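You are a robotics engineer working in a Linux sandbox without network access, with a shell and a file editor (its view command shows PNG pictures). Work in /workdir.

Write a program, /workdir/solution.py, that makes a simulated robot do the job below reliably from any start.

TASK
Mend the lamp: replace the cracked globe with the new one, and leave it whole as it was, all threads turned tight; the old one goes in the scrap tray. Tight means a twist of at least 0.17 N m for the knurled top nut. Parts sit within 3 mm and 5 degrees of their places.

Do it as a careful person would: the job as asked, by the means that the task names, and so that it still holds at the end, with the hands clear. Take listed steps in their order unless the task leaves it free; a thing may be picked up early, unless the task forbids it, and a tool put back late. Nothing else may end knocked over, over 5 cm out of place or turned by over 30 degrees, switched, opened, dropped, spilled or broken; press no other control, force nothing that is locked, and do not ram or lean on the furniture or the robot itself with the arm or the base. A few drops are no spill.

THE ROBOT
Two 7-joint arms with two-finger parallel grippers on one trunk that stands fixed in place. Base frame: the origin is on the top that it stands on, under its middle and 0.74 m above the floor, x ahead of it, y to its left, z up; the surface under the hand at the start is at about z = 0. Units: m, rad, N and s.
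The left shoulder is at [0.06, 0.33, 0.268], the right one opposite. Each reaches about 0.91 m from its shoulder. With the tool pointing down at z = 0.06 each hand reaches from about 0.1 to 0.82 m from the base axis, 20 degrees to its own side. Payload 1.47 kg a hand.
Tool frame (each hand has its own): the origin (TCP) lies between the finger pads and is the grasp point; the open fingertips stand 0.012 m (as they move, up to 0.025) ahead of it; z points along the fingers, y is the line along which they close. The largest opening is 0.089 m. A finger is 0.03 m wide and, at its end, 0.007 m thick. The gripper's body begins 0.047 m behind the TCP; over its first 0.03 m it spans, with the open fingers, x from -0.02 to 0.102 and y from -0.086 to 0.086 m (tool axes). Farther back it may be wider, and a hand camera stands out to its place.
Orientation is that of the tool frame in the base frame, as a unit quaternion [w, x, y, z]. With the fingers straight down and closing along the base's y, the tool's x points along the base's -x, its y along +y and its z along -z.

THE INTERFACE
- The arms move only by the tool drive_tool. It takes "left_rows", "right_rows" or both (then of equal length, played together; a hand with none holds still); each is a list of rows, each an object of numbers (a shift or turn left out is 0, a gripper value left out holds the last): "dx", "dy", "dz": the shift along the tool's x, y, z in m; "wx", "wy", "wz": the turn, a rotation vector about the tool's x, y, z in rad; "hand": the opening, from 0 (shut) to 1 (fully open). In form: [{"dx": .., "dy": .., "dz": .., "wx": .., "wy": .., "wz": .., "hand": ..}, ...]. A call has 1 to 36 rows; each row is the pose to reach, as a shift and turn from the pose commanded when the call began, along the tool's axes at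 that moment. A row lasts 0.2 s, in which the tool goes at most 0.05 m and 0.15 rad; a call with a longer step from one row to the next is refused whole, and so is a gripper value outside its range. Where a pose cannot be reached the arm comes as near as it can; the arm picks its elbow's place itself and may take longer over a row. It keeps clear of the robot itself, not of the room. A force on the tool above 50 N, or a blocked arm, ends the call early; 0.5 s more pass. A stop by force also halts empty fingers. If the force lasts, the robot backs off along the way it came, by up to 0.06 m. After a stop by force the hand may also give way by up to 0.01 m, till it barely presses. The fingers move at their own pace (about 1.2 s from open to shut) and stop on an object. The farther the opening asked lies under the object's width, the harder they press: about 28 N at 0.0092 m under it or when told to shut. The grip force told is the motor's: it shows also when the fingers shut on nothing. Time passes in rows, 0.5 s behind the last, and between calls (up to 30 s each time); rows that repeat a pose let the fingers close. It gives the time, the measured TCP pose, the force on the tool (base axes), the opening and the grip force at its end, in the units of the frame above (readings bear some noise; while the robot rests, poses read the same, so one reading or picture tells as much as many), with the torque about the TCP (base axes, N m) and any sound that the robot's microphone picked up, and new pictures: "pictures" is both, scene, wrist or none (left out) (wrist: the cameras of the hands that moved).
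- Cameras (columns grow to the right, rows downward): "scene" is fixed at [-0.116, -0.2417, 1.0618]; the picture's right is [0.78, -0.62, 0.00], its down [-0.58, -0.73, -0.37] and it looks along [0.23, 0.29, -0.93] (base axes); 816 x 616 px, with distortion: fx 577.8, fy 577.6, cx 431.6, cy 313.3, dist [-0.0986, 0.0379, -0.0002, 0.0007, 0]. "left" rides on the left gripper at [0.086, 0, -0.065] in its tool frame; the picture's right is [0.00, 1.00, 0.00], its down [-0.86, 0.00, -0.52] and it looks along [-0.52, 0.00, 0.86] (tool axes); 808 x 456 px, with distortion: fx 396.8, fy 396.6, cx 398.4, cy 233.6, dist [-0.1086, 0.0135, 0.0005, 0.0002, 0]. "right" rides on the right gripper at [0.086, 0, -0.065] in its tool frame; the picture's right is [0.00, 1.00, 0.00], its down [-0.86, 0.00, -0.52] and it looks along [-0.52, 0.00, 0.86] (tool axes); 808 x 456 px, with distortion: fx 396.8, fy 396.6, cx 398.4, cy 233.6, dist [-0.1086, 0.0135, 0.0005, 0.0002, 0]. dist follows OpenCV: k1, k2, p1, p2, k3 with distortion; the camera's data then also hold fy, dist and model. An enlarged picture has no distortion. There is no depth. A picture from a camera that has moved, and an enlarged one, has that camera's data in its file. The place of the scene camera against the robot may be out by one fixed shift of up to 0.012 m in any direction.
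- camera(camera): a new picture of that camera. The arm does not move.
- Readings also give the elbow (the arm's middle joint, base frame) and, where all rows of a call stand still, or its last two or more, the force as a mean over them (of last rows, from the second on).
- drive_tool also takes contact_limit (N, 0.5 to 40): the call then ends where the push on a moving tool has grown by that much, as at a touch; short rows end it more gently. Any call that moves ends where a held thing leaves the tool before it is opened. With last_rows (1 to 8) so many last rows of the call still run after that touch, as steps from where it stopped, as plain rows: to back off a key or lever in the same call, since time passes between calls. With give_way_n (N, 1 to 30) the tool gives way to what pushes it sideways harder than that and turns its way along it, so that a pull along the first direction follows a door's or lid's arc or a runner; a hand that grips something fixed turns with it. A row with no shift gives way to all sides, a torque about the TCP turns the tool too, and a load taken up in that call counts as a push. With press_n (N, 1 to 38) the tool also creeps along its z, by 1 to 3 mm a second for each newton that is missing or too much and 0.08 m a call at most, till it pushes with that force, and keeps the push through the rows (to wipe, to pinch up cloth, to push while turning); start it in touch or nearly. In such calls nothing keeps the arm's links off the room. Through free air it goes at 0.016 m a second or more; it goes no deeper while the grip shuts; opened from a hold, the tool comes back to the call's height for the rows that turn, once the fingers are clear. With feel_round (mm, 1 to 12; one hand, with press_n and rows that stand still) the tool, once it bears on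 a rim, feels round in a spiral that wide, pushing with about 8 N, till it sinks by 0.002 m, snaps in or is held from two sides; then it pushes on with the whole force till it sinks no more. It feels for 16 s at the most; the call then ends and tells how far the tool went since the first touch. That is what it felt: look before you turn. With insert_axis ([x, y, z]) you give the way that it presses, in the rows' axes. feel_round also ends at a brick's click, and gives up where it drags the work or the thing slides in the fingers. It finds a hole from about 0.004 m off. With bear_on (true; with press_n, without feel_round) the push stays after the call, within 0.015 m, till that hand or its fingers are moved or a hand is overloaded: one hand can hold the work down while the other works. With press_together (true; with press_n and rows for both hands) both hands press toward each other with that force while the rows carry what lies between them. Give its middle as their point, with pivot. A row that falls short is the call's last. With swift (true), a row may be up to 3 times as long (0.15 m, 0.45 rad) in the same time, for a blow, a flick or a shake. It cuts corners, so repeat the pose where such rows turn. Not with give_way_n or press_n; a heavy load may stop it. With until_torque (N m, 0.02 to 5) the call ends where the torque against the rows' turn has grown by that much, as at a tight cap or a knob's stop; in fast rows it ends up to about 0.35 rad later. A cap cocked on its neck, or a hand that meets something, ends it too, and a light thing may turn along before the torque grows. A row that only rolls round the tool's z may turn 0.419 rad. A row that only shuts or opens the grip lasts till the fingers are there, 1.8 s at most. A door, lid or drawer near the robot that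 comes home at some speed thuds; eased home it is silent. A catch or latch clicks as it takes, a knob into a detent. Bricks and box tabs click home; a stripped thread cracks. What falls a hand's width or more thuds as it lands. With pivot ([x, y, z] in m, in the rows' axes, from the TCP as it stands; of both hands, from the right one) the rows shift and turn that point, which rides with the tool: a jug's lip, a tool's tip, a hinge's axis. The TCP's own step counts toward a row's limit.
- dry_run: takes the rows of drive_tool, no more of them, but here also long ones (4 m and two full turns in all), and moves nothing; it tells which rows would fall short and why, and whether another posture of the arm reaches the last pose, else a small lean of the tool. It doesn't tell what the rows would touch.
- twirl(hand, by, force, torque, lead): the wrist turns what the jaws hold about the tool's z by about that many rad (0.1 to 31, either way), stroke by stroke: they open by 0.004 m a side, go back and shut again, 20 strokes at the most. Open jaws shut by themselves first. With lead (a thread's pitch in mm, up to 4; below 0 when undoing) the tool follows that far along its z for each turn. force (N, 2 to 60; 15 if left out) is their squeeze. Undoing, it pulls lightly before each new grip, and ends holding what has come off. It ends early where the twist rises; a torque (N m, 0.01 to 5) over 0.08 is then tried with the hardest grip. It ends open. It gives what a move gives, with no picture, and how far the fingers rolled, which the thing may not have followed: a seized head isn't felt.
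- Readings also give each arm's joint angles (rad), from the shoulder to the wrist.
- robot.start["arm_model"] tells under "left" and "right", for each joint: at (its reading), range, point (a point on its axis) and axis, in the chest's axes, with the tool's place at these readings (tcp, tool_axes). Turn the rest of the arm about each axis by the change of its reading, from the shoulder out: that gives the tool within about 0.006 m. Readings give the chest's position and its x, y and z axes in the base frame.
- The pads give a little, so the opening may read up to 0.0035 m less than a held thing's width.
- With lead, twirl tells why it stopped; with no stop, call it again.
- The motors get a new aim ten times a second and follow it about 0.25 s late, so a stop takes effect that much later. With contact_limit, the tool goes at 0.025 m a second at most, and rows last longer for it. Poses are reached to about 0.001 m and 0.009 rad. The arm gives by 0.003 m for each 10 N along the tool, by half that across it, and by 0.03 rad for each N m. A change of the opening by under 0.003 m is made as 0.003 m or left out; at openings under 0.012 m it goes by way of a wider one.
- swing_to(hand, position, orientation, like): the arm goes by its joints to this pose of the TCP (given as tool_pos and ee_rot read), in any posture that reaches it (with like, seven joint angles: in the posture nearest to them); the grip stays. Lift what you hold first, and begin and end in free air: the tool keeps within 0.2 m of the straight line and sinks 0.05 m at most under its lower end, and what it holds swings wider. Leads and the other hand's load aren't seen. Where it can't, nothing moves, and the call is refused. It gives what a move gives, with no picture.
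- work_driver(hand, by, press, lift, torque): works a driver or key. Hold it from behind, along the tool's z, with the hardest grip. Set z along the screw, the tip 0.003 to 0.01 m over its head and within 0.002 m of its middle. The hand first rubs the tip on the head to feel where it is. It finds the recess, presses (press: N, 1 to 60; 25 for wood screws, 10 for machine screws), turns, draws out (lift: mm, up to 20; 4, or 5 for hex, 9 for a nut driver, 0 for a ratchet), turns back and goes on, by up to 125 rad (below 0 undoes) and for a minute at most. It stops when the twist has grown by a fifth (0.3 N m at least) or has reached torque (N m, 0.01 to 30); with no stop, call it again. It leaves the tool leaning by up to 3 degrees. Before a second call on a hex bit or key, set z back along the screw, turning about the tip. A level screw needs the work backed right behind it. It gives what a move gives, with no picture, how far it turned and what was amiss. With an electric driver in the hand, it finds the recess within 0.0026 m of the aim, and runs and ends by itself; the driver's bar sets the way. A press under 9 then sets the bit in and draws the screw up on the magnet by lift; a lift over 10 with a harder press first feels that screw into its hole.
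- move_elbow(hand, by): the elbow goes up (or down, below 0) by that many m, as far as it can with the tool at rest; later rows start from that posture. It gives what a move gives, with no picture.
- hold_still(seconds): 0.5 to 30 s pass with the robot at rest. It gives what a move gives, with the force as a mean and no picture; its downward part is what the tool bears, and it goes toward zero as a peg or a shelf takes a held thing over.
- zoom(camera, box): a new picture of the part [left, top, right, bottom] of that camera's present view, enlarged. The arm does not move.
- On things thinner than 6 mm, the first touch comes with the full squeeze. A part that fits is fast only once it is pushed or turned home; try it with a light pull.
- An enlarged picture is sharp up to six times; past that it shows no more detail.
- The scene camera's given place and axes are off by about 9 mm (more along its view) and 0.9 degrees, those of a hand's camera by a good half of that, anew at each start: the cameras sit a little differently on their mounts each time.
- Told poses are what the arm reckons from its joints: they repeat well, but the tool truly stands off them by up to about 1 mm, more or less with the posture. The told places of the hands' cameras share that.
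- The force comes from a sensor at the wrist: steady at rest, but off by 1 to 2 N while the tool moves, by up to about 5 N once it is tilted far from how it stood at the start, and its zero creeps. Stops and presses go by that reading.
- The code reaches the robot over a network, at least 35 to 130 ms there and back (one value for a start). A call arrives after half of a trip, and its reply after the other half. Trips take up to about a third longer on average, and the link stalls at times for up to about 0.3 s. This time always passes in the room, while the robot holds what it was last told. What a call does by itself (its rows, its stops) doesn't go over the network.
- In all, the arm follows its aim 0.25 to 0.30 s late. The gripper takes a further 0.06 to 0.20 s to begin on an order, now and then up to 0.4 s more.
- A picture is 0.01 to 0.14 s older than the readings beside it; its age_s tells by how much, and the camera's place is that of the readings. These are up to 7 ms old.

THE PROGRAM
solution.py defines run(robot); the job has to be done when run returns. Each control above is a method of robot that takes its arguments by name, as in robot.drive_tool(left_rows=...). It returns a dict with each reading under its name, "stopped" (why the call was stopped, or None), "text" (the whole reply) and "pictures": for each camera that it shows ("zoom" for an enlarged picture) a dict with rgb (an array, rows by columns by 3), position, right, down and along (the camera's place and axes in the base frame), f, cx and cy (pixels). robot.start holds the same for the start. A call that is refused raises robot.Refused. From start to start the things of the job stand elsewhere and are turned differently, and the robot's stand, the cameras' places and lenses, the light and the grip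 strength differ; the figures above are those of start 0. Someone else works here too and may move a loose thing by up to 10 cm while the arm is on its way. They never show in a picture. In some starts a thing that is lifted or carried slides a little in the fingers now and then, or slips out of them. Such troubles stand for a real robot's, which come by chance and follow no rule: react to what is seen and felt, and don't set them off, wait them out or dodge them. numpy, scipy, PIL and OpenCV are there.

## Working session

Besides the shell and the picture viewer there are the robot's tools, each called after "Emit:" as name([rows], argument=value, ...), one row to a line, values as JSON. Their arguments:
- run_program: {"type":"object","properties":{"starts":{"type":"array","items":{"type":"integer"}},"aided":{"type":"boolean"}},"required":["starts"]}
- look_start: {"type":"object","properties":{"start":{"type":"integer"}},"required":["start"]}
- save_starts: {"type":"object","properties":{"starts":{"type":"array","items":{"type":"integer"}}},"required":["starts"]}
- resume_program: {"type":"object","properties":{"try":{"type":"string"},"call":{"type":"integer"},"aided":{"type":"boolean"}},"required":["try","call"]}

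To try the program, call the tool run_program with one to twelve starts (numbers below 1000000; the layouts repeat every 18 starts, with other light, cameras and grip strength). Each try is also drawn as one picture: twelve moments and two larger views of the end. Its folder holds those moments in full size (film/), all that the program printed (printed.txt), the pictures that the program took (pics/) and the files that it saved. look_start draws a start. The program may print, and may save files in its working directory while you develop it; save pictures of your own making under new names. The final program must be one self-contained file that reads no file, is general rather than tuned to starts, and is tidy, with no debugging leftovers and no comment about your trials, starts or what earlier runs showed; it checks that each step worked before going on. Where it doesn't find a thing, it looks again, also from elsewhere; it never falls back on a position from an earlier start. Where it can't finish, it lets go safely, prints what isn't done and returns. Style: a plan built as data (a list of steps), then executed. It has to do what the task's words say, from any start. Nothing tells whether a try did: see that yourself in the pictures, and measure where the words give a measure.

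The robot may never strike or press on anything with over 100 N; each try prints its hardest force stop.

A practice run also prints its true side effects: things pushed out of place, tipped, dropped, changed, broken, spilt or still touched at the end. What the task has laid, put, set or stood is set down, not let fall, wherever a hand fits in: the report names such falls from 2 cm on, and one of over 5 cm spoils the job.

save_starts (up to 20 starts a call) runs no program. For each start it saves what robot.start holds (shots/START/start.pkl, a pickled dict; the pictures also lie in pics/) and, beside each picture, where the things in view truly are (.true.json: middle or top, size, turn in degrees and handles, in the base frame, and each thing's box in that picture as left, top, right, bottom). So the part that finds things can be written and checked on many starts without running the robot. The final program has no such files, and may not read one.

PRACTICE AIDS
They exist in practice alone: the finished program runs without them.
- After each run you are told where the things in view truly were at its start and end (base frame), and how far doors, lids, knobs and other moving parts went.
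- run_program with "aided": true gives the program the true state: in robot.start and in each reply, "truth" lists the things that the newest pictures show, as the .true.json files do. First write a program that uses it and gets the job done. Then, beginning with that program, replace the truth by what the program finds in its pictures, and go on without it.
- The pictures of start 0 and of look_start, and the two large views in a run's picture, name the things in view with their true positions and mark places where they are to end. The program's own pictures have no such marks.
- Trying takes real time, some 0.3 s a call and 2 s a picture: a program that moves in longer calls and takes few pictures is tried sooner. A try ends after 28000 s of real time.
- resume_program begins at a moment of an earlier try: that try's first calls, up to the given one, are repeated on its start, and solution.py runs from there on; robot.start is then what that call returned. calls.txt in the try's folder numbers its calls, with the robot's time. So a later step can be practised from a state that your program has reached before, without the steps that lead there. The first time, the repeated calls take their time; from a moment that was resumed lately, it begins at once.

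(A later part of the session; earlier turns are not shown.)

```bash
cd /workdir; cat src/j_work.py
```

```text
PROBES = [(0, 0), *(0.0016 * CIRCLE[[0, 10, 7, 17, 13, 3]]), *(0.0032 * CIRCLE[[0, 10, 5, 15, 2, 12, 8, 18]])]
TIGHT, TIGHT_ENOUGH = 0.235, 0.19
STROKES = (3.2, 2.0)
WHOLE_THREAD = 2 * np.pi * (THREAD_START - PARTS['top nut'].seat) / THREAD_PITCH


class Job(Workshop):
    """The steps of the plan. Each can be begun again after a trouble, and goes on from how things stand."""

    def __init__(self, robot):
        super().__init__(robot)
        self.undone, self.push, self.last_arm = 0.0, 11.0, None
        self.spots, self.bad_spots = {}, []

    # ---- steps

    def survey(self):
        for name in ('lamp', 'tray', 'new globe'):
            if name not in self.things:
                self.hunt(name, [view for _, view in self.views])
        self.map_room()
        if not self.mounts:
            station = min((self.lamp_station(arm, 'top nut') for arm in self.arms), key=lambda s: s.cost)
            self.travel(station)
            self.last_arm = station.arm
            self.sight(station.arm, 'lamp')
        self.set_scene_camera()

    def carry(self, name, goal):
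        arm = next((arm for arm in self.arms if arm.load == name), None)
        if arm is None:
            station = self.station_to_take(name, goal)
            arm = self.last_arm = station.arm
            self.take(station, name)
        if goal == 'bench':
            return self.set_aside([arm])
        station = self.goal_station(arm, name, goal)
        if station.cost > 150 + self.goal_station(self.other(arm), name, goal).cost:
            self.set_aside([arm, self.other(arm)])
            raise Moved(f'the {name} is handed over')
        self.travel(station)
        if goal == 'tray':
            self.put_in_tray(arm)
        else:
            self.put_on_lamp(station)

    def loosen(self):
        arm = self.reach_nut(-1)
        twists = self.wrench(arm, -0.1, lambda twists: len(twists) > 6 and max(twists[-2:]) < 0.1)
        if twists[-1] > 0.1:
            raise Trouble('the top nut does not come loose')

    def run_down(self):
        arm = self.reach_nut(1)
        for _ in range(4):
            seated = arm.twirl(31, torque=0.06)
            self.undone = max(self.undone - abs(self.readings['fingers rolled']), 0.0)
            if seated and self.undone < 12:
                self.undone = 0.0
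                return self.rise(arm)
        raise Trouble('the top nut does not run down')

    def tighten(self):
        arm = self.reach_nut(1)
        twists = self.wrench(arm, 0.06, lambda twists: twists[-1] > TIGHT or np.sum(np.array(twists) > 0.13) > 7)
        if max(twists) < TIGHT_ENOUGH:
            self.push += 3
            raise Trouble('the top nut is not tight')

    def inspect(self):
        for arm in self.arms:
            self.rise(arm)
        view = self.sight(self.last_arm, 'lamp')
        if fit([view], self.things['lamp'], ON_BENCH)[2] < 0.4:
            raise Trouble('the lamp does not look whole')

    # ---- choosing

    def reluctance(self, station):
        return station.cost + 10 * (station.arm.side not in self.mounts) + 12 * (station.arm is not self.last_arm)

    def hand_with(self, name):
        part = PARTS[name]
        return np.vstack([finger_balls(part.opening), body_balls(part_at(name, part.grip * UP, -UP))])

    def lamp_station(self, arm, name, way=-1, coming_from=None):
        part = PARTS[name]
        least = max(ROD_TIP + part.grip + 0.012, 0.28)
        return self.station(arm, self.things['lamp'].foot, part.seat + part.grip,
                            [TRAVEL_HEIGHT, (TRAVEL_HEIGHT + least) / 2, least], 'lamp',
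                            way * np.array(STROKES) if name == 'top nut' else [0.0], self.hand_with(name), coming_from)

    def bench_station(self, arm, name, foot, target, coming_from=None):
        return self.station(arm, foot, foot[2] + PARTS[name].grip, [TRAVEL_HEIGHT, 0.26, 0.18], target, [0.0],
                            self.hand_with(name), coming_from)

    def goal_station(self, arm, name, goal, coming_from=None):
        if goal == 'lamp':
            return self.lamp_station(arm, name, 1, coming_from)
        return self.bench_station(arm, name, self.things['tray'].foot + TRAY_FLOOR * UP, 'tray', coming_from)

    def station_to_take(self, name, goal):
        """Chooses the arm that takes a part, with an eye to where the part is to go."""
        stations = [self.lamp_station(arm, name) if name in self.stack
                    else self.bench_station(arm, name, self.things[name].foot, name) for arm in self.arms]
        onward = np.zeros(2) if goal == 'bench' else np.array(
            [self.goal_station(s.arm, name, goal, s.postures[0]).cost for s in stations])
        onward = np.minimum(onward, onward[::-1] + 150)
        return stations[np.argmin([self.reluctance(station) for station in stations] + onward)]

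    def free_spot(self, name, arms):
        """A place of bare bench for a part, near the lamp and in good reach of the arms."""
        ground, radius = GRID[:, :, 0], PARTS[name].solid.radius
        taken = list(self.things.values()) + [part_at(*spot) for spot in self.spots.items()]
        clearance = [np.linalg.norm(ground - thing.foot * [1, 1, 0], axis=2) - thing.radius for thing in taken]
        spare = np.min([self.room.bare] + clearance, 0) - radius
        distance = np.linalg.norm(ground - self.things['lamp'].foot, axis=2)
        costs = strain(spare, 0.05) + 20 * abs(distance - 0.19) + strain(self.room.trust, 0.08) + BLOCKED * (spare < 0.01)
        for spot in self.bad_spots:
            costs += 30 * (np.linalg.norm(ground - spot, axis=2) < 0.05)
        for arm in arms:
            costs += 60 * np.maximum(abs(np.linalg.norm(ground - arm.chain.base, axis=2) - 0.45) - 0.15, 0)
        best = BLOCKED, None
        for _ in range(12):
            cell = np.unravel_index(costs.argmin(), costs.shape)
            if costs[cell] + 4 < best[0]:
                cost = costs[cell] + sum(self.bench_station(arm, name, ground[cell], 'bench').cost for arm in arms)
                best = min(best, (cost, ground[cell]), key=lambda choice: choice[0])
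            costs[np.linalg.norm(ground - ground[cell], axis=2) < 0.06] += BLOCKED
        if best[1] is None:
            raise Trouble(f'there is no room for the {name}')
        return best[1]

    def set_scene_camera(self):
        """Corrects the scene camera by the lamp, and places the tray and the new globe better with it."""
        view, lamp = self.look('scene'), self.things['lamp']
        seen = self.matches('lamp', [view], lamp.foot, 0.06)
        if seen:
            shift = view.pixels(seen[0].middle) - view.pixels(lamp.middle)
            self.mounts['scene'] = np.r_[0, 0, 0, shift[1] / view.f, -shift[0] / view.f, 0]
        self.views.append(('scene', view))
        for camera, view in self.views:
            view.remount(self.mounts.get(camera))
        for name in ('tray', 'new globe'):
            seen = self.matches(name, [view for _, view in self.views], self.things[name].foot, 0.09)
            self.things[name] = seen[0] if seen else self.things[name]
        self.map_room()

    # ---- taking

    def take(self, station, name):
        arm, part, on_lamp = station.arm, PARTS[name], name in self.stack
        self.travel(station)
        home = 'lamp' if on_lamp else name
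        self.sight(arm, home)
        arm.opening = part.opening
        arm.drive(self.things[home].foot + (on_lamp * part.seat + part.solid.height + 0.04) * UP)
        view = self.sight(arm, home)
        body = self.things[home]
        if on_lamp:
            body = self.nut_on_lamp() if name == 'top nut' else self.part_on_lamp(view, name, 0.001)
        self.come_round(arm, name, body)
        if on_lamp and name == 'top nut':
            self.unscrew(arm)
        else:
            self.shut_on(arm, name)
            if on_lamp and not self.comes_free(arm, part.entry - part.seat + 0.005):
                raise Trouble(f'the {name} does not come off')
        position, axes = arm.pose
        aside = 0 if on_lamp else axes[:, 0] * (axes[:2, 0] @ (body.foot - position)[:2])
        arm.hold(name, part_at(name, position + aside + part.grip * axes[:, 2], -axes[:, 2]))
        if on_lamp:
            self.restack(self.stack[:-1])
        else:
            del self.things[name]
        self.rise(arm)

    def part_on_lamp(self, view, name, slack):
        lamp = self.things['lamp']
        expected = part_at(name, lamp.foot + PARTS[name].seat * UP)
        below = lamp_with(self.stack[:self.stack.index(name)], lamp.foot)
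        body, _, found = fit([view], expected, [slack, slack, 0, 0, 0, 0], [below])
        return body if found > 0.4 else expected

    def nut_on_lamp(self):
        height = min(PARTS['top nut'].seat + THREAD_PITCH * self.undone / (2 * np.pi), THREAD_START)
        return part_at('top nut', self.things['lamp'].foot + height * UP)

    def come_round(self, arm, name, body):
        """Lowers the open fingers round a part."""
        arm.opening, grasp = PARTS[name].opening, body.foot + PARTS[name].grip * UP
        if arm.aim[0][2] > grasp[2] + 0.04 or np.linalg.norm((arm.aim[0] - grasp)[:2]) > 0.002:
            arm.drive(grasp + 0.03 * UP)
        if arm.drive(grasp, step=0.005, contact_limit=5):
            raise Trouble(f'the fingers met something on their way round the {name}')

    def shut_on(self, arm, name):
        arm.set_jaws(0.0)
        if abs(arm.width - PARTS[name].width) > 0.004:
            raise Trouble(f'the fingers did not shut on the {name}')

    def comes_free(self, arm, way=0.012):
        """Pulls lightly at the gripped part, and goes back if the lamp holds it."""
        height = arm.pose[0][2]
        if not arm.rise_to(height + way, step=way / 10, contact_limit=7 + max(arm.reading('ft_force')[2], 0) / 2):
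            return True
        arm.rise_to(height)
        return False

    # ---- the nut

    def reach_nut(self, way):
        """Brings open fingers round the nut on the lamp, to turn it that way; returns the arm."""
        station = min((self.lamp_station(arm, 'top nut', way) for arm in self.arms), key=self.reluctance)
        arm = self.last_arm = station.arm
        self.travel(station)
        self.sight(arm, 'lamp')
        arm.opening = PARTS['top nut'].opening
        arm.drive(self.nut_on_lamp().foot + 0.06 * UP)
        self.sight(arm, 'lamp')
        self.come_round(arm, 'top nut', self.nut_on_lamp().moved(0.001 * UP))
        return arm

    def wrench(self, arm, step, enough):
        """Turns the nut in small steps till the twists read are enough, and returns them.
        The hand bears straight down meanwhile, so that the loose lamp neither tips nor turns along."""
        force, torque, twists = arm.reading('ft_force'), arm.reading('ft_torque')[2], [0.0]
        self.shut_on(arm, 'top nut')
        for share in (0, 0.3, 0.6, 0.9, 1, 1):
            arm.bear(force + share * self.push * UP)
        while len(twists) < 25 and not enough(twists):
            arm.bear(force + self.push * UP, step)
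            twists.append(np.sign(step) * (arm.reading('ft_torque')[2] - torque))
        for share in (0.4, 0, 0):
            arm.bear(force + share * self.push * UP)
        arm.set_jaws(PARTS['top nut'].opening)
        arm.aim = arm.pose
        self.rise(arm)
        return twists

    def unscrew(self, arm):
        """Turns the loosened nut till it is off its thread, and ends holding it."""
        for _ in range(3):
            off = arm.twirl(-25)
            self.undone = min(self.undone + abs(self.readings['fingers rolled']), WHOLE_THREAD)
            if off and arm.opening == 0:
                return
        self.shut_on(arm, 'top nut')
        if not self.comes_free(arm):
            raise Trouble('the top nut does not come off')

    def start_thread(self, station):
        """Turns the nut, which lies on the rod, till its thread holds."""
        arm = station.arm
        arm.roll(station.roll, 2, press_n=4, until_torque=0.08)
        if self.comes_free(arm):
            arm.hold(self.stack[-1], part_at('top nut', arm.pose[0] - PARTS['top nut'].grip * UP))
            self.restack(self.stack[:-1])
            raise Trouble('the thread did not take the top nut')
        self.undone = WHOLE_THREAD - station.roll

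    # ---- putting

    def see_load(self, arm, view):
        """Measures how the part sits in the fingers."""
        thought, axes = arm.holding, arm.pose[1]
        body, _, found = fit([view], thought, [0.0005, 0.0015, 0.001, 0, 0, 0], (), FIRST_FIT[3:], axes=axes)
        slid, _, slid_found = fit([view], thought, [0.004, 0.0015, 0.006, 0.005, 0.06, 0], (), FIRST_FIT, axes=axes)
        change = max(np.linalg.norm(slid.foot - thought.foot) / 0.003, np.linalg.norm(slid.axis - thought.axis) / 0.03)
        if change > 1 and slid_found > found + 0.15:
            body, found = slid, slid_found
        if found > 0.35:
            arm.hold(arm.load, body)

    def bring_load(self, arm, foot, **options):
        """Moves the hand so that the held part stands upright with its foot there."""
        axes = arm.aim[1]
        lean = np.cross(axes @ arm.held.axis, UP)
        axes = turned(lean) @ axes if np.linalg.norm(lean) > 0.02 else axes
        return arm.drive(foot + arm.held.height / 2 * UP - axes @ arm.held.middle, axes, **options)

    def lower_load(self, arm, foot, entry):
        """Lowers the held part till it touches; returns how far it then stands above the foot given."""
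        if not self.bring_load(arm, np.r_[foot[:2], entry + 0.005], step=0.005, contact_limit=5):
            if not self.bring_load(arm, foot - 0.01 * UP, step=0.002, contact_limit=3.5):
                return -np.inf
        return arm.holding.foot[2] - foot[2]

    def stand_on(self, arm, foot, above):
        """Sets the held part down on a level place, coming from the height above."""
        name = arm.load
        self.bring_load(arm, foot + above * UP)
        if not -0.008 < self.lower_load(arm, foot, foot[2]) < 0.012:
            raise Trouble(f'the {name} does not come to stand where it should')
        self.things[name], arm.load = part_at(name, np.r_[arm.holding.foot[:2], foot[2]]), None
        arm.set_jaws(PARTS[name].opening)
        self.rise(arm)

    def set_aside(self, arms):
        """Stands the first arm's part on the bench, where the arms reach it. Larger parts choose their places first."""
        arm = arms[0]
        for name in self.stack[1:] + [arm.load]:
            if name not in self.spots:
                self.spots[name] = self.free_spot(name, arms)
        spot = self.spots.pop(arm.load)
        self.bad_spots.append(spot)
        self.travel(self.bench_station(arm, arm.load, spot, 'bench'))
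        self.see_load(arm, self.look(arm.side, arm.holding))
        self.stand_on(arm, spot, 0.025)
        self.bad_spots.pop()

    def put_in_tray(self, arm):
        view = self.look(arm.side, self.things['tray'])
        self.see_load(arm, view)
        self.sight(arm, 'tray', view)
        name = arm.load
        self.stand_on(arm, self.things['tray'].foot + TRAY_FLOOR * UP, 0.05)
        view = self.look(arm.side, self.things[name])
        if fit([view], self.things[name], ON_BENCH)[2] < 0.3:
            for stray in self.matches(name, [view], self.things[name].foot, 0.2)[:1]:
                self.things[name] = stray
                raise Moved(f'the {name} stands beside the tray')

    def put_on_lamp(self, station):
        arm, name = station.arm, station.arm.load
        part, top = PARTS[name], arm.aim[0][2]
        seat = THREAD_START if name == 'top nut' else part.seat
        hover = min(ROD_TIP + 0.02, top - part.grip)
        self.bring_load(arm, self.things['lamp'].foot + hover * UP - part.solid.radius * arm.aim[1][:, 0])
        view = self.look(arm.side, self.things['lamp'])
        self.see_load(arm, view)
        self.sight(arm, 'lamp', view)
        centre = self.things['lamp'].foot
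        self.bring_load(arm, centre + hover * UP)
        for probe in PROBES:
            foot = centre + np.r_[probe, seat]
            if self.lower_load(arm, foot, part.entry) > part.leeway:
                arm.roll(0.0, 8, press_n=6)
            if arm.holding.foot[2] - seat < part.leeway:
                break
            arm.rise_to(arm.pose[0][2] + 0.005)
        else:
            raise Trouble(f'the {name} does not go onto the lamp')
        arm.load = None
        self.restack(self.stack + [name])
        if name == 'top nut':
            self.start_thread(station)
        arm.set_jaws(part.opening)
        self.rise(arm)

    # ---- after a trouble

    def recover(self, trouble):
        self.spots.clear()
        for arm in self.arms:
            if isinstance(trouble, Slipped) and arm.load and arm.width < 0.6 * PARTS[arm.load].width:
                self.things[arm.load], arm.load = part_at(arm.load, arm.holding.foot * [1, 1, 0]), None
            with suppress(Trouble):
                if not arm.load and arm.opening == 0:
                    arm.set_jaws(min(arm.width + 0.02, FULL_OPENING))
                self.rise(arm)

    def let_go(self):
        """Sets down what the hands still hold: on a free place, or else where they are."""
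        for arm in self.arms:
            if arm.load:
                attempt(self, 'let go', Job.set_aside, [arm])
            if arm.load:
                with suppress(Trouble):
                    arm.rise_to(0.02, step=0.01, contact_limit=4)
                    arm.load = None
                    arm.set_jaws(FULL_OPENING)
                    self.rise(arm)


PLAN = [
    ('find the lamp, the scrap tray and the new globe', Job.survey),
    ('loosen the top nut', Job.loosen),
    ('unscrew the top nut and set it aside', Job.carry, 'top nut', 'bench'),
    ('set the cowl aside', Job.carry, 'cowl', 'bench'),
    ('set the shade aside', Job.carry, 'shade', 'bench'),
    ('put the cracked globe in the scrap tray', Job.carry, 'cracked globe', 'tray'),
    ('fit the new globe', Job.carry, 'new globe', 'lamp'),
    ('put the shade back', Job.carry, 'shade', 'lamp'),
    ('put the cowl back', Job.carry, 'cowl', 'lamp'),
    ('start the top nut on its thread', Job.carry, 'top nut', 'lamp'),
    ('run the top nut down', Job.run_down),
    ('turn the top nut tight', Job.tighten),
    ('take the hands clear and look the lamp over', Job.inspect),
]


def attempt(job, title, step, *arguments):
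    """Does a step, beginning it anew after each trouble; tells whether it got done."""
    for _ in range(10):
        try:
            step(job, *arguments)
            return True
        except Trouble as trouble:
            print(f'{title}: {trouble}')
            job.recover(trouble)
    return False


def run(robot):
    job = Job(robot)
    for number, entry in enumerate(PLAN):
        if not attempt(job, *entry):
            job.let_go()
            print('Not done:', '; '.join(title for title, *_ in PLAN[number:]))
            return
    print('The lamp is mended.')
```

```bash
cd /workdir; cat src/c_vision.py src/d_search.py src/e_chain.py src/f_room.py
```

```text
# ---------------------------------------------------------------- pictures

def colour_maps(rgb):
    """For each colour of the job, how surely each pixel has it (0 to 1), judged against the bench's wood."""
    red, green, blue = np.log(cv2.GaussianBlur(rgb, (0, 0), 0.8) + 4).transpose(2, 0, 1)
    a, b = red - green, blue - green
    wood = np.array([0.125, -0.17, np.log(110)])
    for spread in (0.09, 0.06, 0.06):
        near = (np.hypot(a - wood[0], b - wood[1]) < spread) & (green > np.log(55))
        if near.mean() > 0.02:
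            wood = np.array([np.median(x[near]) for x in (a, b, green)])
    a, b, light = a - wood[0], b - wood[1], green - wood[2]
    cool, tint = 0.8 * b - 0.6 * a, 0.8 * a + 0.6 * b
    tint = cv2.GaussianBlur(tint.astype(np.float32), (0, 0), 0.8)
    grey = ramp(abs(tint + 0.01), 0.08, 0.04)
    maps = {
        WOOD: ramp(cool - 0.08 * light, 0.11, 0.07) * ramp(cool, -0.30, -0.20) * ramp(abs(tint), 0.06, 0.035),
        GREEN: ramp(tint, -0.10, -0.18) * ramp(cool, 0.10, 0.18),
        BRASS: ramp(tint, -0.03, -0.055) * ramp(abs(tint + 0.03 - 0.43 * cool), 0.10, 0.06) * ramp(cool, 0.05, 0.0),
        SLATE: grey * ramp(cool, 0.14, 0.20) * ramp(light, -1.9, -1.5) * ramp(light, 0.25, 0.05),
        GLASS: ramp(abs(tint + 0.2 * cool), 0.032, 0.016) * ramp(cool, 0.06, 0.11) * ramp(light, 0.06, 0.16),
        AMBER: ramp(cool, -0.04, -0.12) * ramp(light, -0.1, -0.3) * ramp(tint, 0.08, 0.04),
        BLUE: grey * ramp(cool, 0.22, 0.27) * ramp(cool, 0.46, 0.40),
        STEEL: grey * ramp(cool, 0.08, 0.14) * ramp(light, -0.2, 0.1),
    }
    return {colour: share.astype(np.float32) for colour, share in maps.items()}


class View:
    """A picture freed of distortion, with the camera's place and a mask of where the room shows in it."""

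    def __init__(self, picture, mount=None):
        rgb = np.asarray(picture['rgb'], np.float32)
        lens = np.array([[picture['f'], 0, picture['cx']], [0, picture.get('fy', picture['f']), picture['cy']],
                         [0, 0, 1.0]])
        self.size = (rgb.shape[1] + 60, rgb.shape[0] + 30)
        self.f, self.centre = picture['f'], np.array([picture['cx'] + 30, picture['cy'] + 15])
        plain = np.array([[self.f, 0, self.centre[0]], [0, self.f, self.centre[1]], [0, 0, 1.0]])
        dist = np.array(picture.get('dist', [0] * 5), float)
        source = cv2.initUndistortRectifyMap(lens, dist, None, plain, self.size, cv2.CV_32FC1)
        inside = cv2.remap(np.ones(rgb.shape[:2], np.uint8), *source, cv2.INTER_NEAREST)
        self.clear, self.roomy = cv2.erode(inside, np.ones((5, 5), np.uint8)), np.ones_like(inside)
        rgb = np.maximum(cv2.remap(rgb, *source, cv2.INTER_CUBIC), 0)
        self.colours, self.tones = colour_maps(rgb), np.sqrt(rgb + 4)
        self.told_eye = np.array(picture['position'], float)
        told_axes = np.array([picture[key] for key in ('right', 'down', 'along')], float).T
        self.told_axes = Rotation.from_matrix(told_axes).as_matrix()
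        self.remount(mount)

    def remount(self, mount):
        """Corrects the told place by a shift and a turn in the camera's axes, if these are known."""
        self.doubt, mount = (0.02, np.zeros(6)) if mount is None else (0.004, mount)
        self.eye = self.told_eye + self.told_axes @ mount[:3]
        self.axes = self.told_axes @ turned(mount[3:])

    def depth(self, points):
        return (points - self.eye) @ self.axes[:, 2]

    def pixels(self, points):
        local = (points - self.eye) @ self.axes
        return self.centre + self.f * local[..., :2] / np.maximum(local[..., 2:], 0.01)

    def place(self, pixels, height):
        """Where the rays through these pixels come to that height."""
        flat = (np.asarray(pixels, float) - self.centre) / self.f
        way = np.concatenate([flat, np.ones(flat.shape[:-1] + (1,))], -1) @ self.axes.T
        return self.eye + way * (height - self.eye[2]) / np.minimum(way[..., 2:], -1e-3)

    def sample(self, image, pixels):
        flat = np.clip(pixels, -9, 3000).astype(np.float32).reshape(-1, pixels.shape[-2], 2)
        return cv2.remap(image, flat, None, cv2.INTER_LINEAR).reshape(pixels.shape[:-1] + image.shape[2:])

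    def fill(self, image, points, value, corner=0, zoom=1):
        pixels = (np.clip(self.pixels(points), -9000, 9000) - corner) * zoom
        cv2.fillConvexPoly(image, cv2.convexHull(np.round(pixels * 8).astype(np.int32)), int(value), shift=3)

    def cover_balls(self, centres, radii, within=np.inf):
        """Marks where the robot shows; only what is nearer than within hides the things looked for."""
        for centre, radius, depth in zip(centres, radii, self.depth(centres)):
            if depth > radius:
                outline = centre + radius * CIRCLE @ frame_of(unit(centre - self.eye))[:, :2].T
                self.fill(self.clear if depth < within else self.roomy, outline, 0)

    def cover_body(self, body):
        for _, points in body.patches():
            self.fill(self.clear, body.middle + 1.1 * (points - body.middle), 0)

    def cover_fingers(self, tcp, axes, width, margin):
        tip, inner = fingertip(width) + margin, width / 2 - margin / 2
        finger = [(inner, tip), (inner + 0.009 + margin, tip), (inner + 0.015 + margin, tip - 0.016),
                  (inner + 0.024 + margin, tip - 0.05), (inner, tip - 0.05)]
        lever = [(inner + 0.004, tip - 0.042), (inner + 0.026 + margin, tip - 0.034), (0.086, -0.05), (0.012, -0.05)]
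        for side, corners in itertools.product((-1, 1), (finger, lever)):
            points = [(x * (0.015 + margin), side * y, z) for x in (-1, 1) for y, z in corners]
            self.fill(self.clear, tcp + np.array(points) @ axes.T, 0)


def edge_offsets(view, body, others, reach):
    """Follows the body's lines in the view: their points, normals in the picture, offsets there, and weights."""
    points, tangents, outward, colours = body.edges(view.eye)
    pixels = view.pixels(points)
    keep = view.sample(view.clear, pixels[None])[0] > 0
    for other in [body] + others:
        keep[keep] = ~other.hides(points[keep], view.eye)
    points, pixels, colours = points[keep], pixels[keep], colours[keep]
    if len(points) == 0:
        return points, pixels, np.zeros(0), np.zeros(0)
    along = unit(view.pixels(points + 1e-4 * tangents[keep]) - pixels + 1e-9)
    normal = along[:, ::-1] * [1, -1]
    normal *= np.sign(np.sum(normal * (view.pixels(points + 0.01 * outward[keep]) - pixels), 1, keepdims=True) + 1e-9)
    step = max(0.5, reach / 12)
    run = np.arange(-20, 21) * step
    grid = pixels[:, None, None] + normal[:, None, None] * run[:, None, None] \
        + along[:, None, None] * np.array([-1.5, 0, 1.5])[:, None]
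    if reach > 3:
        share = np.zeros(grid.shape[:2])
        for colour in set(colours):
            share[colours == colour] = view.sample(view.colours[colour], grid[colours == colour]).mean(2)
        strength = ndimage.correlate1d(share, np.r_[np.ones(6), 0, -np.ones(6)] / 6, axis=1)
    else:
        tones = view.sample(view.tones, grid).mean(2)
        slope = ndimage.gaussian_filter1d(tones, 1.5, axis=1, order=1) / step
        hue = slope - slope.mean(2, keepdims=True)
        strength = np.sqrt(np.sum(slope ** 2 + 8 * hue ** 2, 2)) / 1.5
    usable = ndimage.minimum_filter1d(view.sample(view.clear, grid).min(2), 5, axis=1)
    best = 1 + np.argmax((strength * usable * np.exp(-0.5 * (run / reach) ** 2))[:, 1:-1], 1)
    low, top, high = (strength[np.arange(len(best)), best + k] for k in (-1, 0, 1))
    offset = run[best] + step * np.clip((high - low) / (2 * np.maximum(2 * top - low - high, 1e-6)), -1, 1)
    return points, normal, offset, ramp(top, 0.15, 0.6) * usable[np.arange(len(best)), best]


def fit(views, body, slack, others=(), reaches=(8, 5, 2.5, 2, 1.5), mount=None, axes=np.eye(3)):
    """Fits a body's lines to the views; slack says how far it may shift along and turn about the axes.
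    With a mount, that is fitted too. Returns the body, the mount and the share of its lines that were found."""
    prior = np.r_[np.maximum(slack, 1e-6), np.array([0.007] * 3 + [0.008] * 3) * (1e-5 if mount is None else 1),
                  np.full(3 * len(views), 0.0004 if len(views) > 1 else 1e-6)]
    state = np.zeros(len(prior))
    if mount is not None:
        state[6:12] = mount
    for reach in reaches:
        rows, offsets, weights = [], [], []
        for k, view in enumerate(views):
            if mount is not None:
                view.remount(state[6:12])
            posed = body.moved(axes @ (state[:3] + state[12 + 3 * k:15 + 3 * k]), axes @ state[3:6])
            points, normal, offset, weight = edge_offsets(view, posed, list(others), reach)
            local = (points - view.eye) @ view.axes
            pull = view.f / local[:, 2:] * np.c_[normal, -np.sum(normal * local[:, :2], 1) / local[:, 2]]
            row = np.zeros((len(points), len(prior)))
            row[:, :3] = row[:, 12 + 3 * k:15 + 3 * k] = pull @ view.axes.T @ axes
            row[:, 3:6] = np.cross((points - posed.middle) @ axes, row[:, :3])
            row[:, 6:9], row[:, 9:12] = -pull, np.cross(pull, local)
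            rows.append(row), offsets.append(offset), weights.append(weight)
        rows, offsets, weights = (np.concatenate(x) for x in (rows, offsets, weights))
        change = np.zeros(len(prior))
        for scale in np.array([1.0, 0.6, 0.4, 0.3, 0.3]) * reach:
            trust = weights / (1 + ((offsets - rows @ change) / scale) ** 2) ** 2 / (1.5 + scale) ** 2
            change = np.linalg.solve(rows.T * trust @ rows + np.diag(prior ** -2.0),
                                     rows.T * trust @ offsets - state / prior ** 2)
        state += change
    found = np.sum((weights > 0.3) & (abs(offsets - rows @ change) < 1.0)) / max(len(offsets), 25)
    return body.moved(axes @ state[:3], axes @ state[3:6]), state[6:12], found

def likeness(view, body, shifts):
    """How well the body, shifted by each of these, matches the view's colours, and how much of it would show."""
    depth, middle, pixels = view.depth(body.middle), view.pixels(body.middle), view.pixels(body.middle + shifts)
    if depth < body.height / 2 + 0.03:
        return np.zeros((2, len(shifts)))
    span = view.f * body.radius / depth
    left, top, right, bottom = np.clip(np.r_[pixels.min(0) - span, pixels.max(0) + span], 0, 2000).astype(int)
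    if view.colours[body.colour][top:bottom, left:right].sum() < 0.25 * span ** 2:
        return np.zeros(len(shifts)), view.sample(view.clear, pixels[None])[0]
    places, patches = pixels - middle, list(body.patches())
    pixels = np.clip(view.pixels(np.vstack([points for _, points in patches])), -500, 1400)
    low, high = pixels.min(0), pixels.max(0) + 1
    zoom = min(1.0, 36 / min(high - low))
    corner, pad = low - 7 / zoom, np.ceil(abs(places).max(0) * zoom).astype(int) + 1
    size = np.ceil((high - low) * zoom).astype(int) + 15
    drawing = np.full(size[::-1], -1, np.int16)
    for colour, points in patches:
        view.fill(drawing, points, colour, corner, zoom)
    if body.hollow:
        ends = np.zeros((2,) + drawing.shape, np.uint8)
        for end, ring in zip(ends, body.mouths()):
            view.fill(end, ring, 1, corner, zoom)
        drawing[ends.all(0)] = -1
    window = np.array([[zoom, 0, pad[0] - corner[0] * zoom], [0, zoom, pad[1] - corner[1] * zoom]])

    def cut(image):
        return cv2.warpAffine(image, window, tuple(size + 2 * pad))

    def total(image, mask):
        return view.sample(cv2.matchTemplate(image, mask.astype(np.float32), cv2.TM_CCORR), (places * zoom + pad)[None])[0]

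    clear, score, weight, shown = cut(view.clear).astype(np.float32), 0, 1e-6, 0
    for colour in set(np.unique(drawing)) - {-1}:
        within = (drawing == colour).astype(np.uint8)
        band = cv2.dilate(within, cv2.getStructuringElement(cv2.MORPH_ELLIPSE, (11, 11))) - within
        has, area = cut(view.colours[colour]) * clear, np.maximum(total(clear, within), 0)
        contrast = total(has, within) / (area + 1) - total(has, band) / (total(clear, band) + 1)
        score, weight, shown = score + contrast * np.sqrt(area), weight + np.sqrt(area), shown + area
    return score / weight, shown / np.sum(drawing >= 0)


def search(views, bodies, reach):
    """Slides each body over the bench, as far as reach; returns the best matches as (score, body), best first."""
    step = 0.003 if reach < 0.2 else 0.006
    count = int(np.ceil(reach / 0.06 - 0.5)) * 2 + 1
    cells = int(0.06 / step)
    run = (np.arange(cells) - (cells - 1) / 2) * step
    shifts = np.array([(x, y, 0) for x in run for y in run])
    found = []
    for body in bodies:
        total, weight = np.zeros((2, count * cells, count * cells))
        for view in views:
            score, shown = np.zeros((2,) + total.shape)
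            for i, j in itertools.product(range(count), repeat=2):
                tile = np.s_[i * cells:(i + 1) * cells, j * cells:(j + 1) * cells]
                there = body.moved(np.array([i - count // 2, j - count // 2, 0]) * 0.06)
                score[tile], shown[tile] = (x.reshape(cells, cells) for x in likeness(view, there, shifts))
            score *= shown
            if len(views) > 1:
                score = 0.1 * score + 0.9 * ndimage.maximum_filter(score, 1 + 2 * int(view.doubt / step))
            total, weight = total + score, weight + shown
        score = total / (0.8 * weight + 0.2 * np.maximum(weight, 1.5))
        peaks = np.argwhere((score == ndimage.maximum_filter(score, int(0.05 / step))) & (score > 0.1))
        found += [(score[i, j], body.moved(np.r_[(np.array([i, j]) - (len(score) - 1) / 2) * step, 0]))
                  for i, j in peaks]
    return sorted(found, key=lambda match: -match[0])


# ---------------------------------------------------------------- the arm's build

def balls(a, b, radius):
    """Balls (x, y, z, radius) that fill a capsule."""
    count = int(np.ceil(np.linalg.norm(np.subtract(b, a)) / max(0.9 * radius, 0.012))) + 1
    return np.c_[np.linspace(a, b, count), np.full(count, radius)]


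# Capsules of the right arm with all joints at zero, from its base: (link, end, end, radius). The left is its mirror.
LINKS = [(0, (0, 0, .03), (0, 0, .16), .057), (1, (0, 0, .21), (0, 0, .268), .052),
         (2, (0, .078, .268), (0, .078, .38), .05), (2, (0, .03, .385), (0, 0, .45), .05),
         (3, (.015, 0, .5), (.052, 0, .56), .048), (4, (.052, -.058, .56), (-.025, -.058, .645), .045),
         (4, (-.025, 0, .65), (-.025, 0, .77), .043), (5, (-.025, -.03, .8), (-.025, -.06, .84), .035),
         (5, (-.025, -.055, .87), (-.025, -.055, .905), .038), (6, (-.025, 0, .903), (-.06, 0, .903), .044),
         (6, (-.101, 0, .89), (-.101, 0, .99), .043)]
# The gripper's body, knuckles, side box and camera, in the tool frame.
GRIPPER = np.vstack([balls((0, -.022, -.115), (0, .022, -.115), .036), balls((0, -.028, -.08), (0, .028, -.08), .03),
                     balls((0, -.066, -.06), (0, .066, -.06), .021), balls((-.04, 0, -.12), (-.04, 0, -.095), .023),
                     balls((.055, 0, -.087), (.088, 0, -.072), .019)])
MAST = np.vstack([balls((0, 0, .02), (0, 0, .06), .047), balls((.04, 0, .1), (-.08, 0, .1), .032),
                  balls((0, 0, .13), (-.115, 0, .55), .024), balls((-.12, 0, .58), (-.16, 0, .78), .035),
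                  balls((-.14, -.03, .85), (-.14, .03, .85), .06)])


def finger_balls(width):
    tip = fingertip(width)
    return np.array([(x, side * (width / 2 + out), tip - back, radius) for side in (-1, 1) for x in (-0.008, 0.008)
                     for out, back, radius in ((0.004, 0.008, 0.008), (0.007, 0.024, 0.01), (0.012, 0.043, 0.014))])


def body_balls(body):
    """Balls that about fill a small body."""
    radius = min(0.45 * body.radius, body.height / 2)
    heights = np.linspace(radius, body.height - radius, 3)
    centres = body.rings([body.radius - 0.8 * radius] * 3, heights)[:, ::3].reshape(-1, 3)
    return np.c_[centres, np.full(len(centres), radius)]


class Chain:
    """One arm's kinematics, for many postures at a time."""

    def __init__(self, start, side):
        model = start['arm_model'][side]
        chest, origin = np.array(start['chest axes'], float).T, np.array(start['chest position'], float)
        self.at, self.limits = np.array(model['at'], float), np.array(model['range'], float).T
        self.points, self.axes = np.array(model['point']) @ chest.T + origin, unit(np.array(model['axis']) @ chest.T)
        self.tcp, self.tool = chest @ model['tcp'] + origin, chest @ np.array(model['tool_axes']).T
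        self.base, self.sense = self.points[0] * [1, 1, 0], np.sign(self.axes[0, 2])
        self.skews = np.cross(np.eye(3), self.axes[:, None])
        turns, shifts = self.frames(np.zeros((1, 7)))
        parts = [(link, balls(a, b, radius)) for link, a, b, radius in LINKS]
        self.link = np.concatenate([[link] * len(part) for link, part in parts])
        self.balls = np.vstack([part for _, part in parts])
        placed = self.balls[:, :3] * [1, self.sense, 1] + self.base - shifts[0, self.link]
        self.balls[:, :3] = np.einsum('bji,bj->bi', turns[0, self.link], placed)

    def frames(self, q):
        """Turn and shift of each link from where it stood in the model."""
        angle = (q - self.at)[..., None, None]
        own = np.eye(3) + np.sin(angle) * self.skews + (1 - np.cos(angle)) * (self.skews @ self.skews)
        turns, shifts = [np.tile(np.eye(3), (len(q), 1, 1))], [np.zeros((len(q), 3))]
        for i, point in enumerate(self.points):
            turns.append(turns[-1] @ own[:, i])
            shifts.append(shifts[-1] + (turns[-2] - turns[-1]) @ point)
        return np.stack(turns, 1), np.stack(shifts, 1)

    def pose(self, q):
        turns, shifts = self.frames(q)
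        return turns[:, 7] @ self.tcp + shifts[:, 7], turns[:, 7] @ self.tool

    def bulk(self, q, extra):
        """Centres and radii of the balls of the arm, the gripper and the extra ones (tool frame), and their links."""
        turns, shifts = self.frames(q)
        hand = np.vstack([GRIPPER, extra])
        points = np.vstack([self.balls[:, :3], self.tcp + hand[:, :3] @ self.tool.T])
        link = np.r_[self.link, [7] * len(hand)]
        return np.einsum('nbij,bj->nbi', turns[:, link], points) + shifts[:, link], np.r_[self.balls[:, 3], hand[:, 3]], link

    def motion(self, q):
        """The tool's place and axes, and how each joint shifts and turns it (turns weighed by 0.3 m)."""
        turns, shifts = self.frames(q)
        tcp, tool = turns[:, 7] @ self.tcp + shifts[:, 7], turns[:, 7] @ self.tool
        spins = np.einsum('njab,jb->nja', turns[:, :7], self.axes)
        levers = tcp[:, None] - np.einsum('njab,jb->nja', turns[:, :7], self.points) - shifts[:, :7]
        return tcp, tool, np.concatenate([np.cross(spins, levers), 0.3 * spins], 2)

    def solve(self, q, position, axes, rounds=5, any_roll=False):
        """Moves the postures to a tool pose by the least joint motion; returns them and which have got there."""
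        for _ in range(rounds + 1):
            tcp, tool, rates = self.motion(q)
            if any_roll:
                twist = np.cross(tool[..., 2], axes[..., 2])
            else:
                twist = Rotation.from_matrix(axes @ tool.transpose(0, 2, 1)).as_rotvec()
            miss = np.c_[position - tcp, 0.3 * twist]
            step = (rates @ np.linalg.solve(rates.transpose(0, 2, 1) @ rates + 1e-4 * np.eye(6), miss[..., None]))[..., 0]
            q = np.clip(q + step / np.maximum(1, abs(step).max(1, keepdims=True) / 0.5), *self.limits)
        return q, (np.linalg.norm(miss, axis=1) < 5e-4) & (np.sum(tool[..., 2] * axes[..., 2], -1) > 0.9)

# ---------------------------------------------------------------- the room

CELL = 0.015
GRID = np.stack(np.meshgrid(*(np.arange(low, high, CELL) for low, high in ((-0.7, 1.1), (-1.2, 1.2), (0, 0.31))),
                            indexing='ij'), -1)


def field_at(field, points):
    index = np.moveaxis(points[..., :field.ndim] - GRID[0, 0, 0, :field.ndim], -1, 0) / CELL
    return ndimage.map_coordinates(field, index, order=1, mode='nearest')


def hull_of(points):
    """The cells of the ground that lie in the convex hull of the points."""
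    index = np.round((points[:, 1::-1] - GRID[0, 0, 0, 1::-1]) / CELL).astype(np.int32)
    return cv2.fillConvexPoly(np.zeros(GRID.shape[:2], np.uint8), cv2.convexHull(index), 1) > 0


class Room:
    """What the pictures tell of the space over the bench: a ray that ends on wood has met nothing on its way.
    Walls are of wood too, so the ground is trusted only near the things, the places and the robot's points."""

    def __init__(self, views, things, places, robot):
        free, barred = np.zeros((2,) + GRID.shape[:3], bool)
        for view in views:
            wood, clear = (view.colours[WOOD] > 0.5).astype(np.uint8), view.clear * view.roomy
            wood = cv2.morphologyEx(wood, cv2.MORPH_CLOSE, np.ones((7, 7), np.uint8)) * clear
            unknown = np.ones_like(wood)
            for thing in things:
                for _, points in thing.patches():
                    view.fill(unknown, points, 0)
            pixels, depth = view.pixels(GRID), view.depth(GRID)
            doubt = np.where(depth > 0.05, view.doubt * view.f / np.maximum(depth, 0.05), np.inf)
            inward = [view.sample(cv2.distanceTransform(mask, cv2.DIST_L2, 3), pixels)
                      for mask in (wood, clear - wood, unknown)]
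            free |= inward[0] > 0.4 * doubt
            barred |= (inward[1] > 2) & (inward[2] > 1.5 * doubt)
        trusted = np.vstack([places] + [thing.foot for thing in things])
        beyond = [ndimage.distance_transform_edt(~hull_of(x)) * CELL for x in (trusted, np.vstack([trusted, robot]))]
        self.trust = np.maximum(0.16 - beyond[0], 0.08 - beyond[1])
        self.bare = ndimage.distance_transform_edt(free[..., 0]) * CELL - CELL / 2
        bench = hull_of(np.vstack([GRID[self.bare > 0.04][:, 0], trusted]))
        clutter = barred & ~free
        clutter &= ndimage.binary_opening(clutter[..., 0] & bench, np.ones((3, 3)))[..., None]
        clutter[0, 0, 0] = True
        self.clutter = (ndimage.distance_transform_edt(~clutter) - ndimage.distance_transform_edt(clutter)) * CELL

    def gaps(self, points):
        """How far these points are from the clutter, and from the end of the trusted ground."""
        clutter = field_at(self.clutter, points) + np.maximum(points[..., 2] - GRID[0, 0, -1, 2], 0)
        return clutter, field_at(self.trust, points)
```

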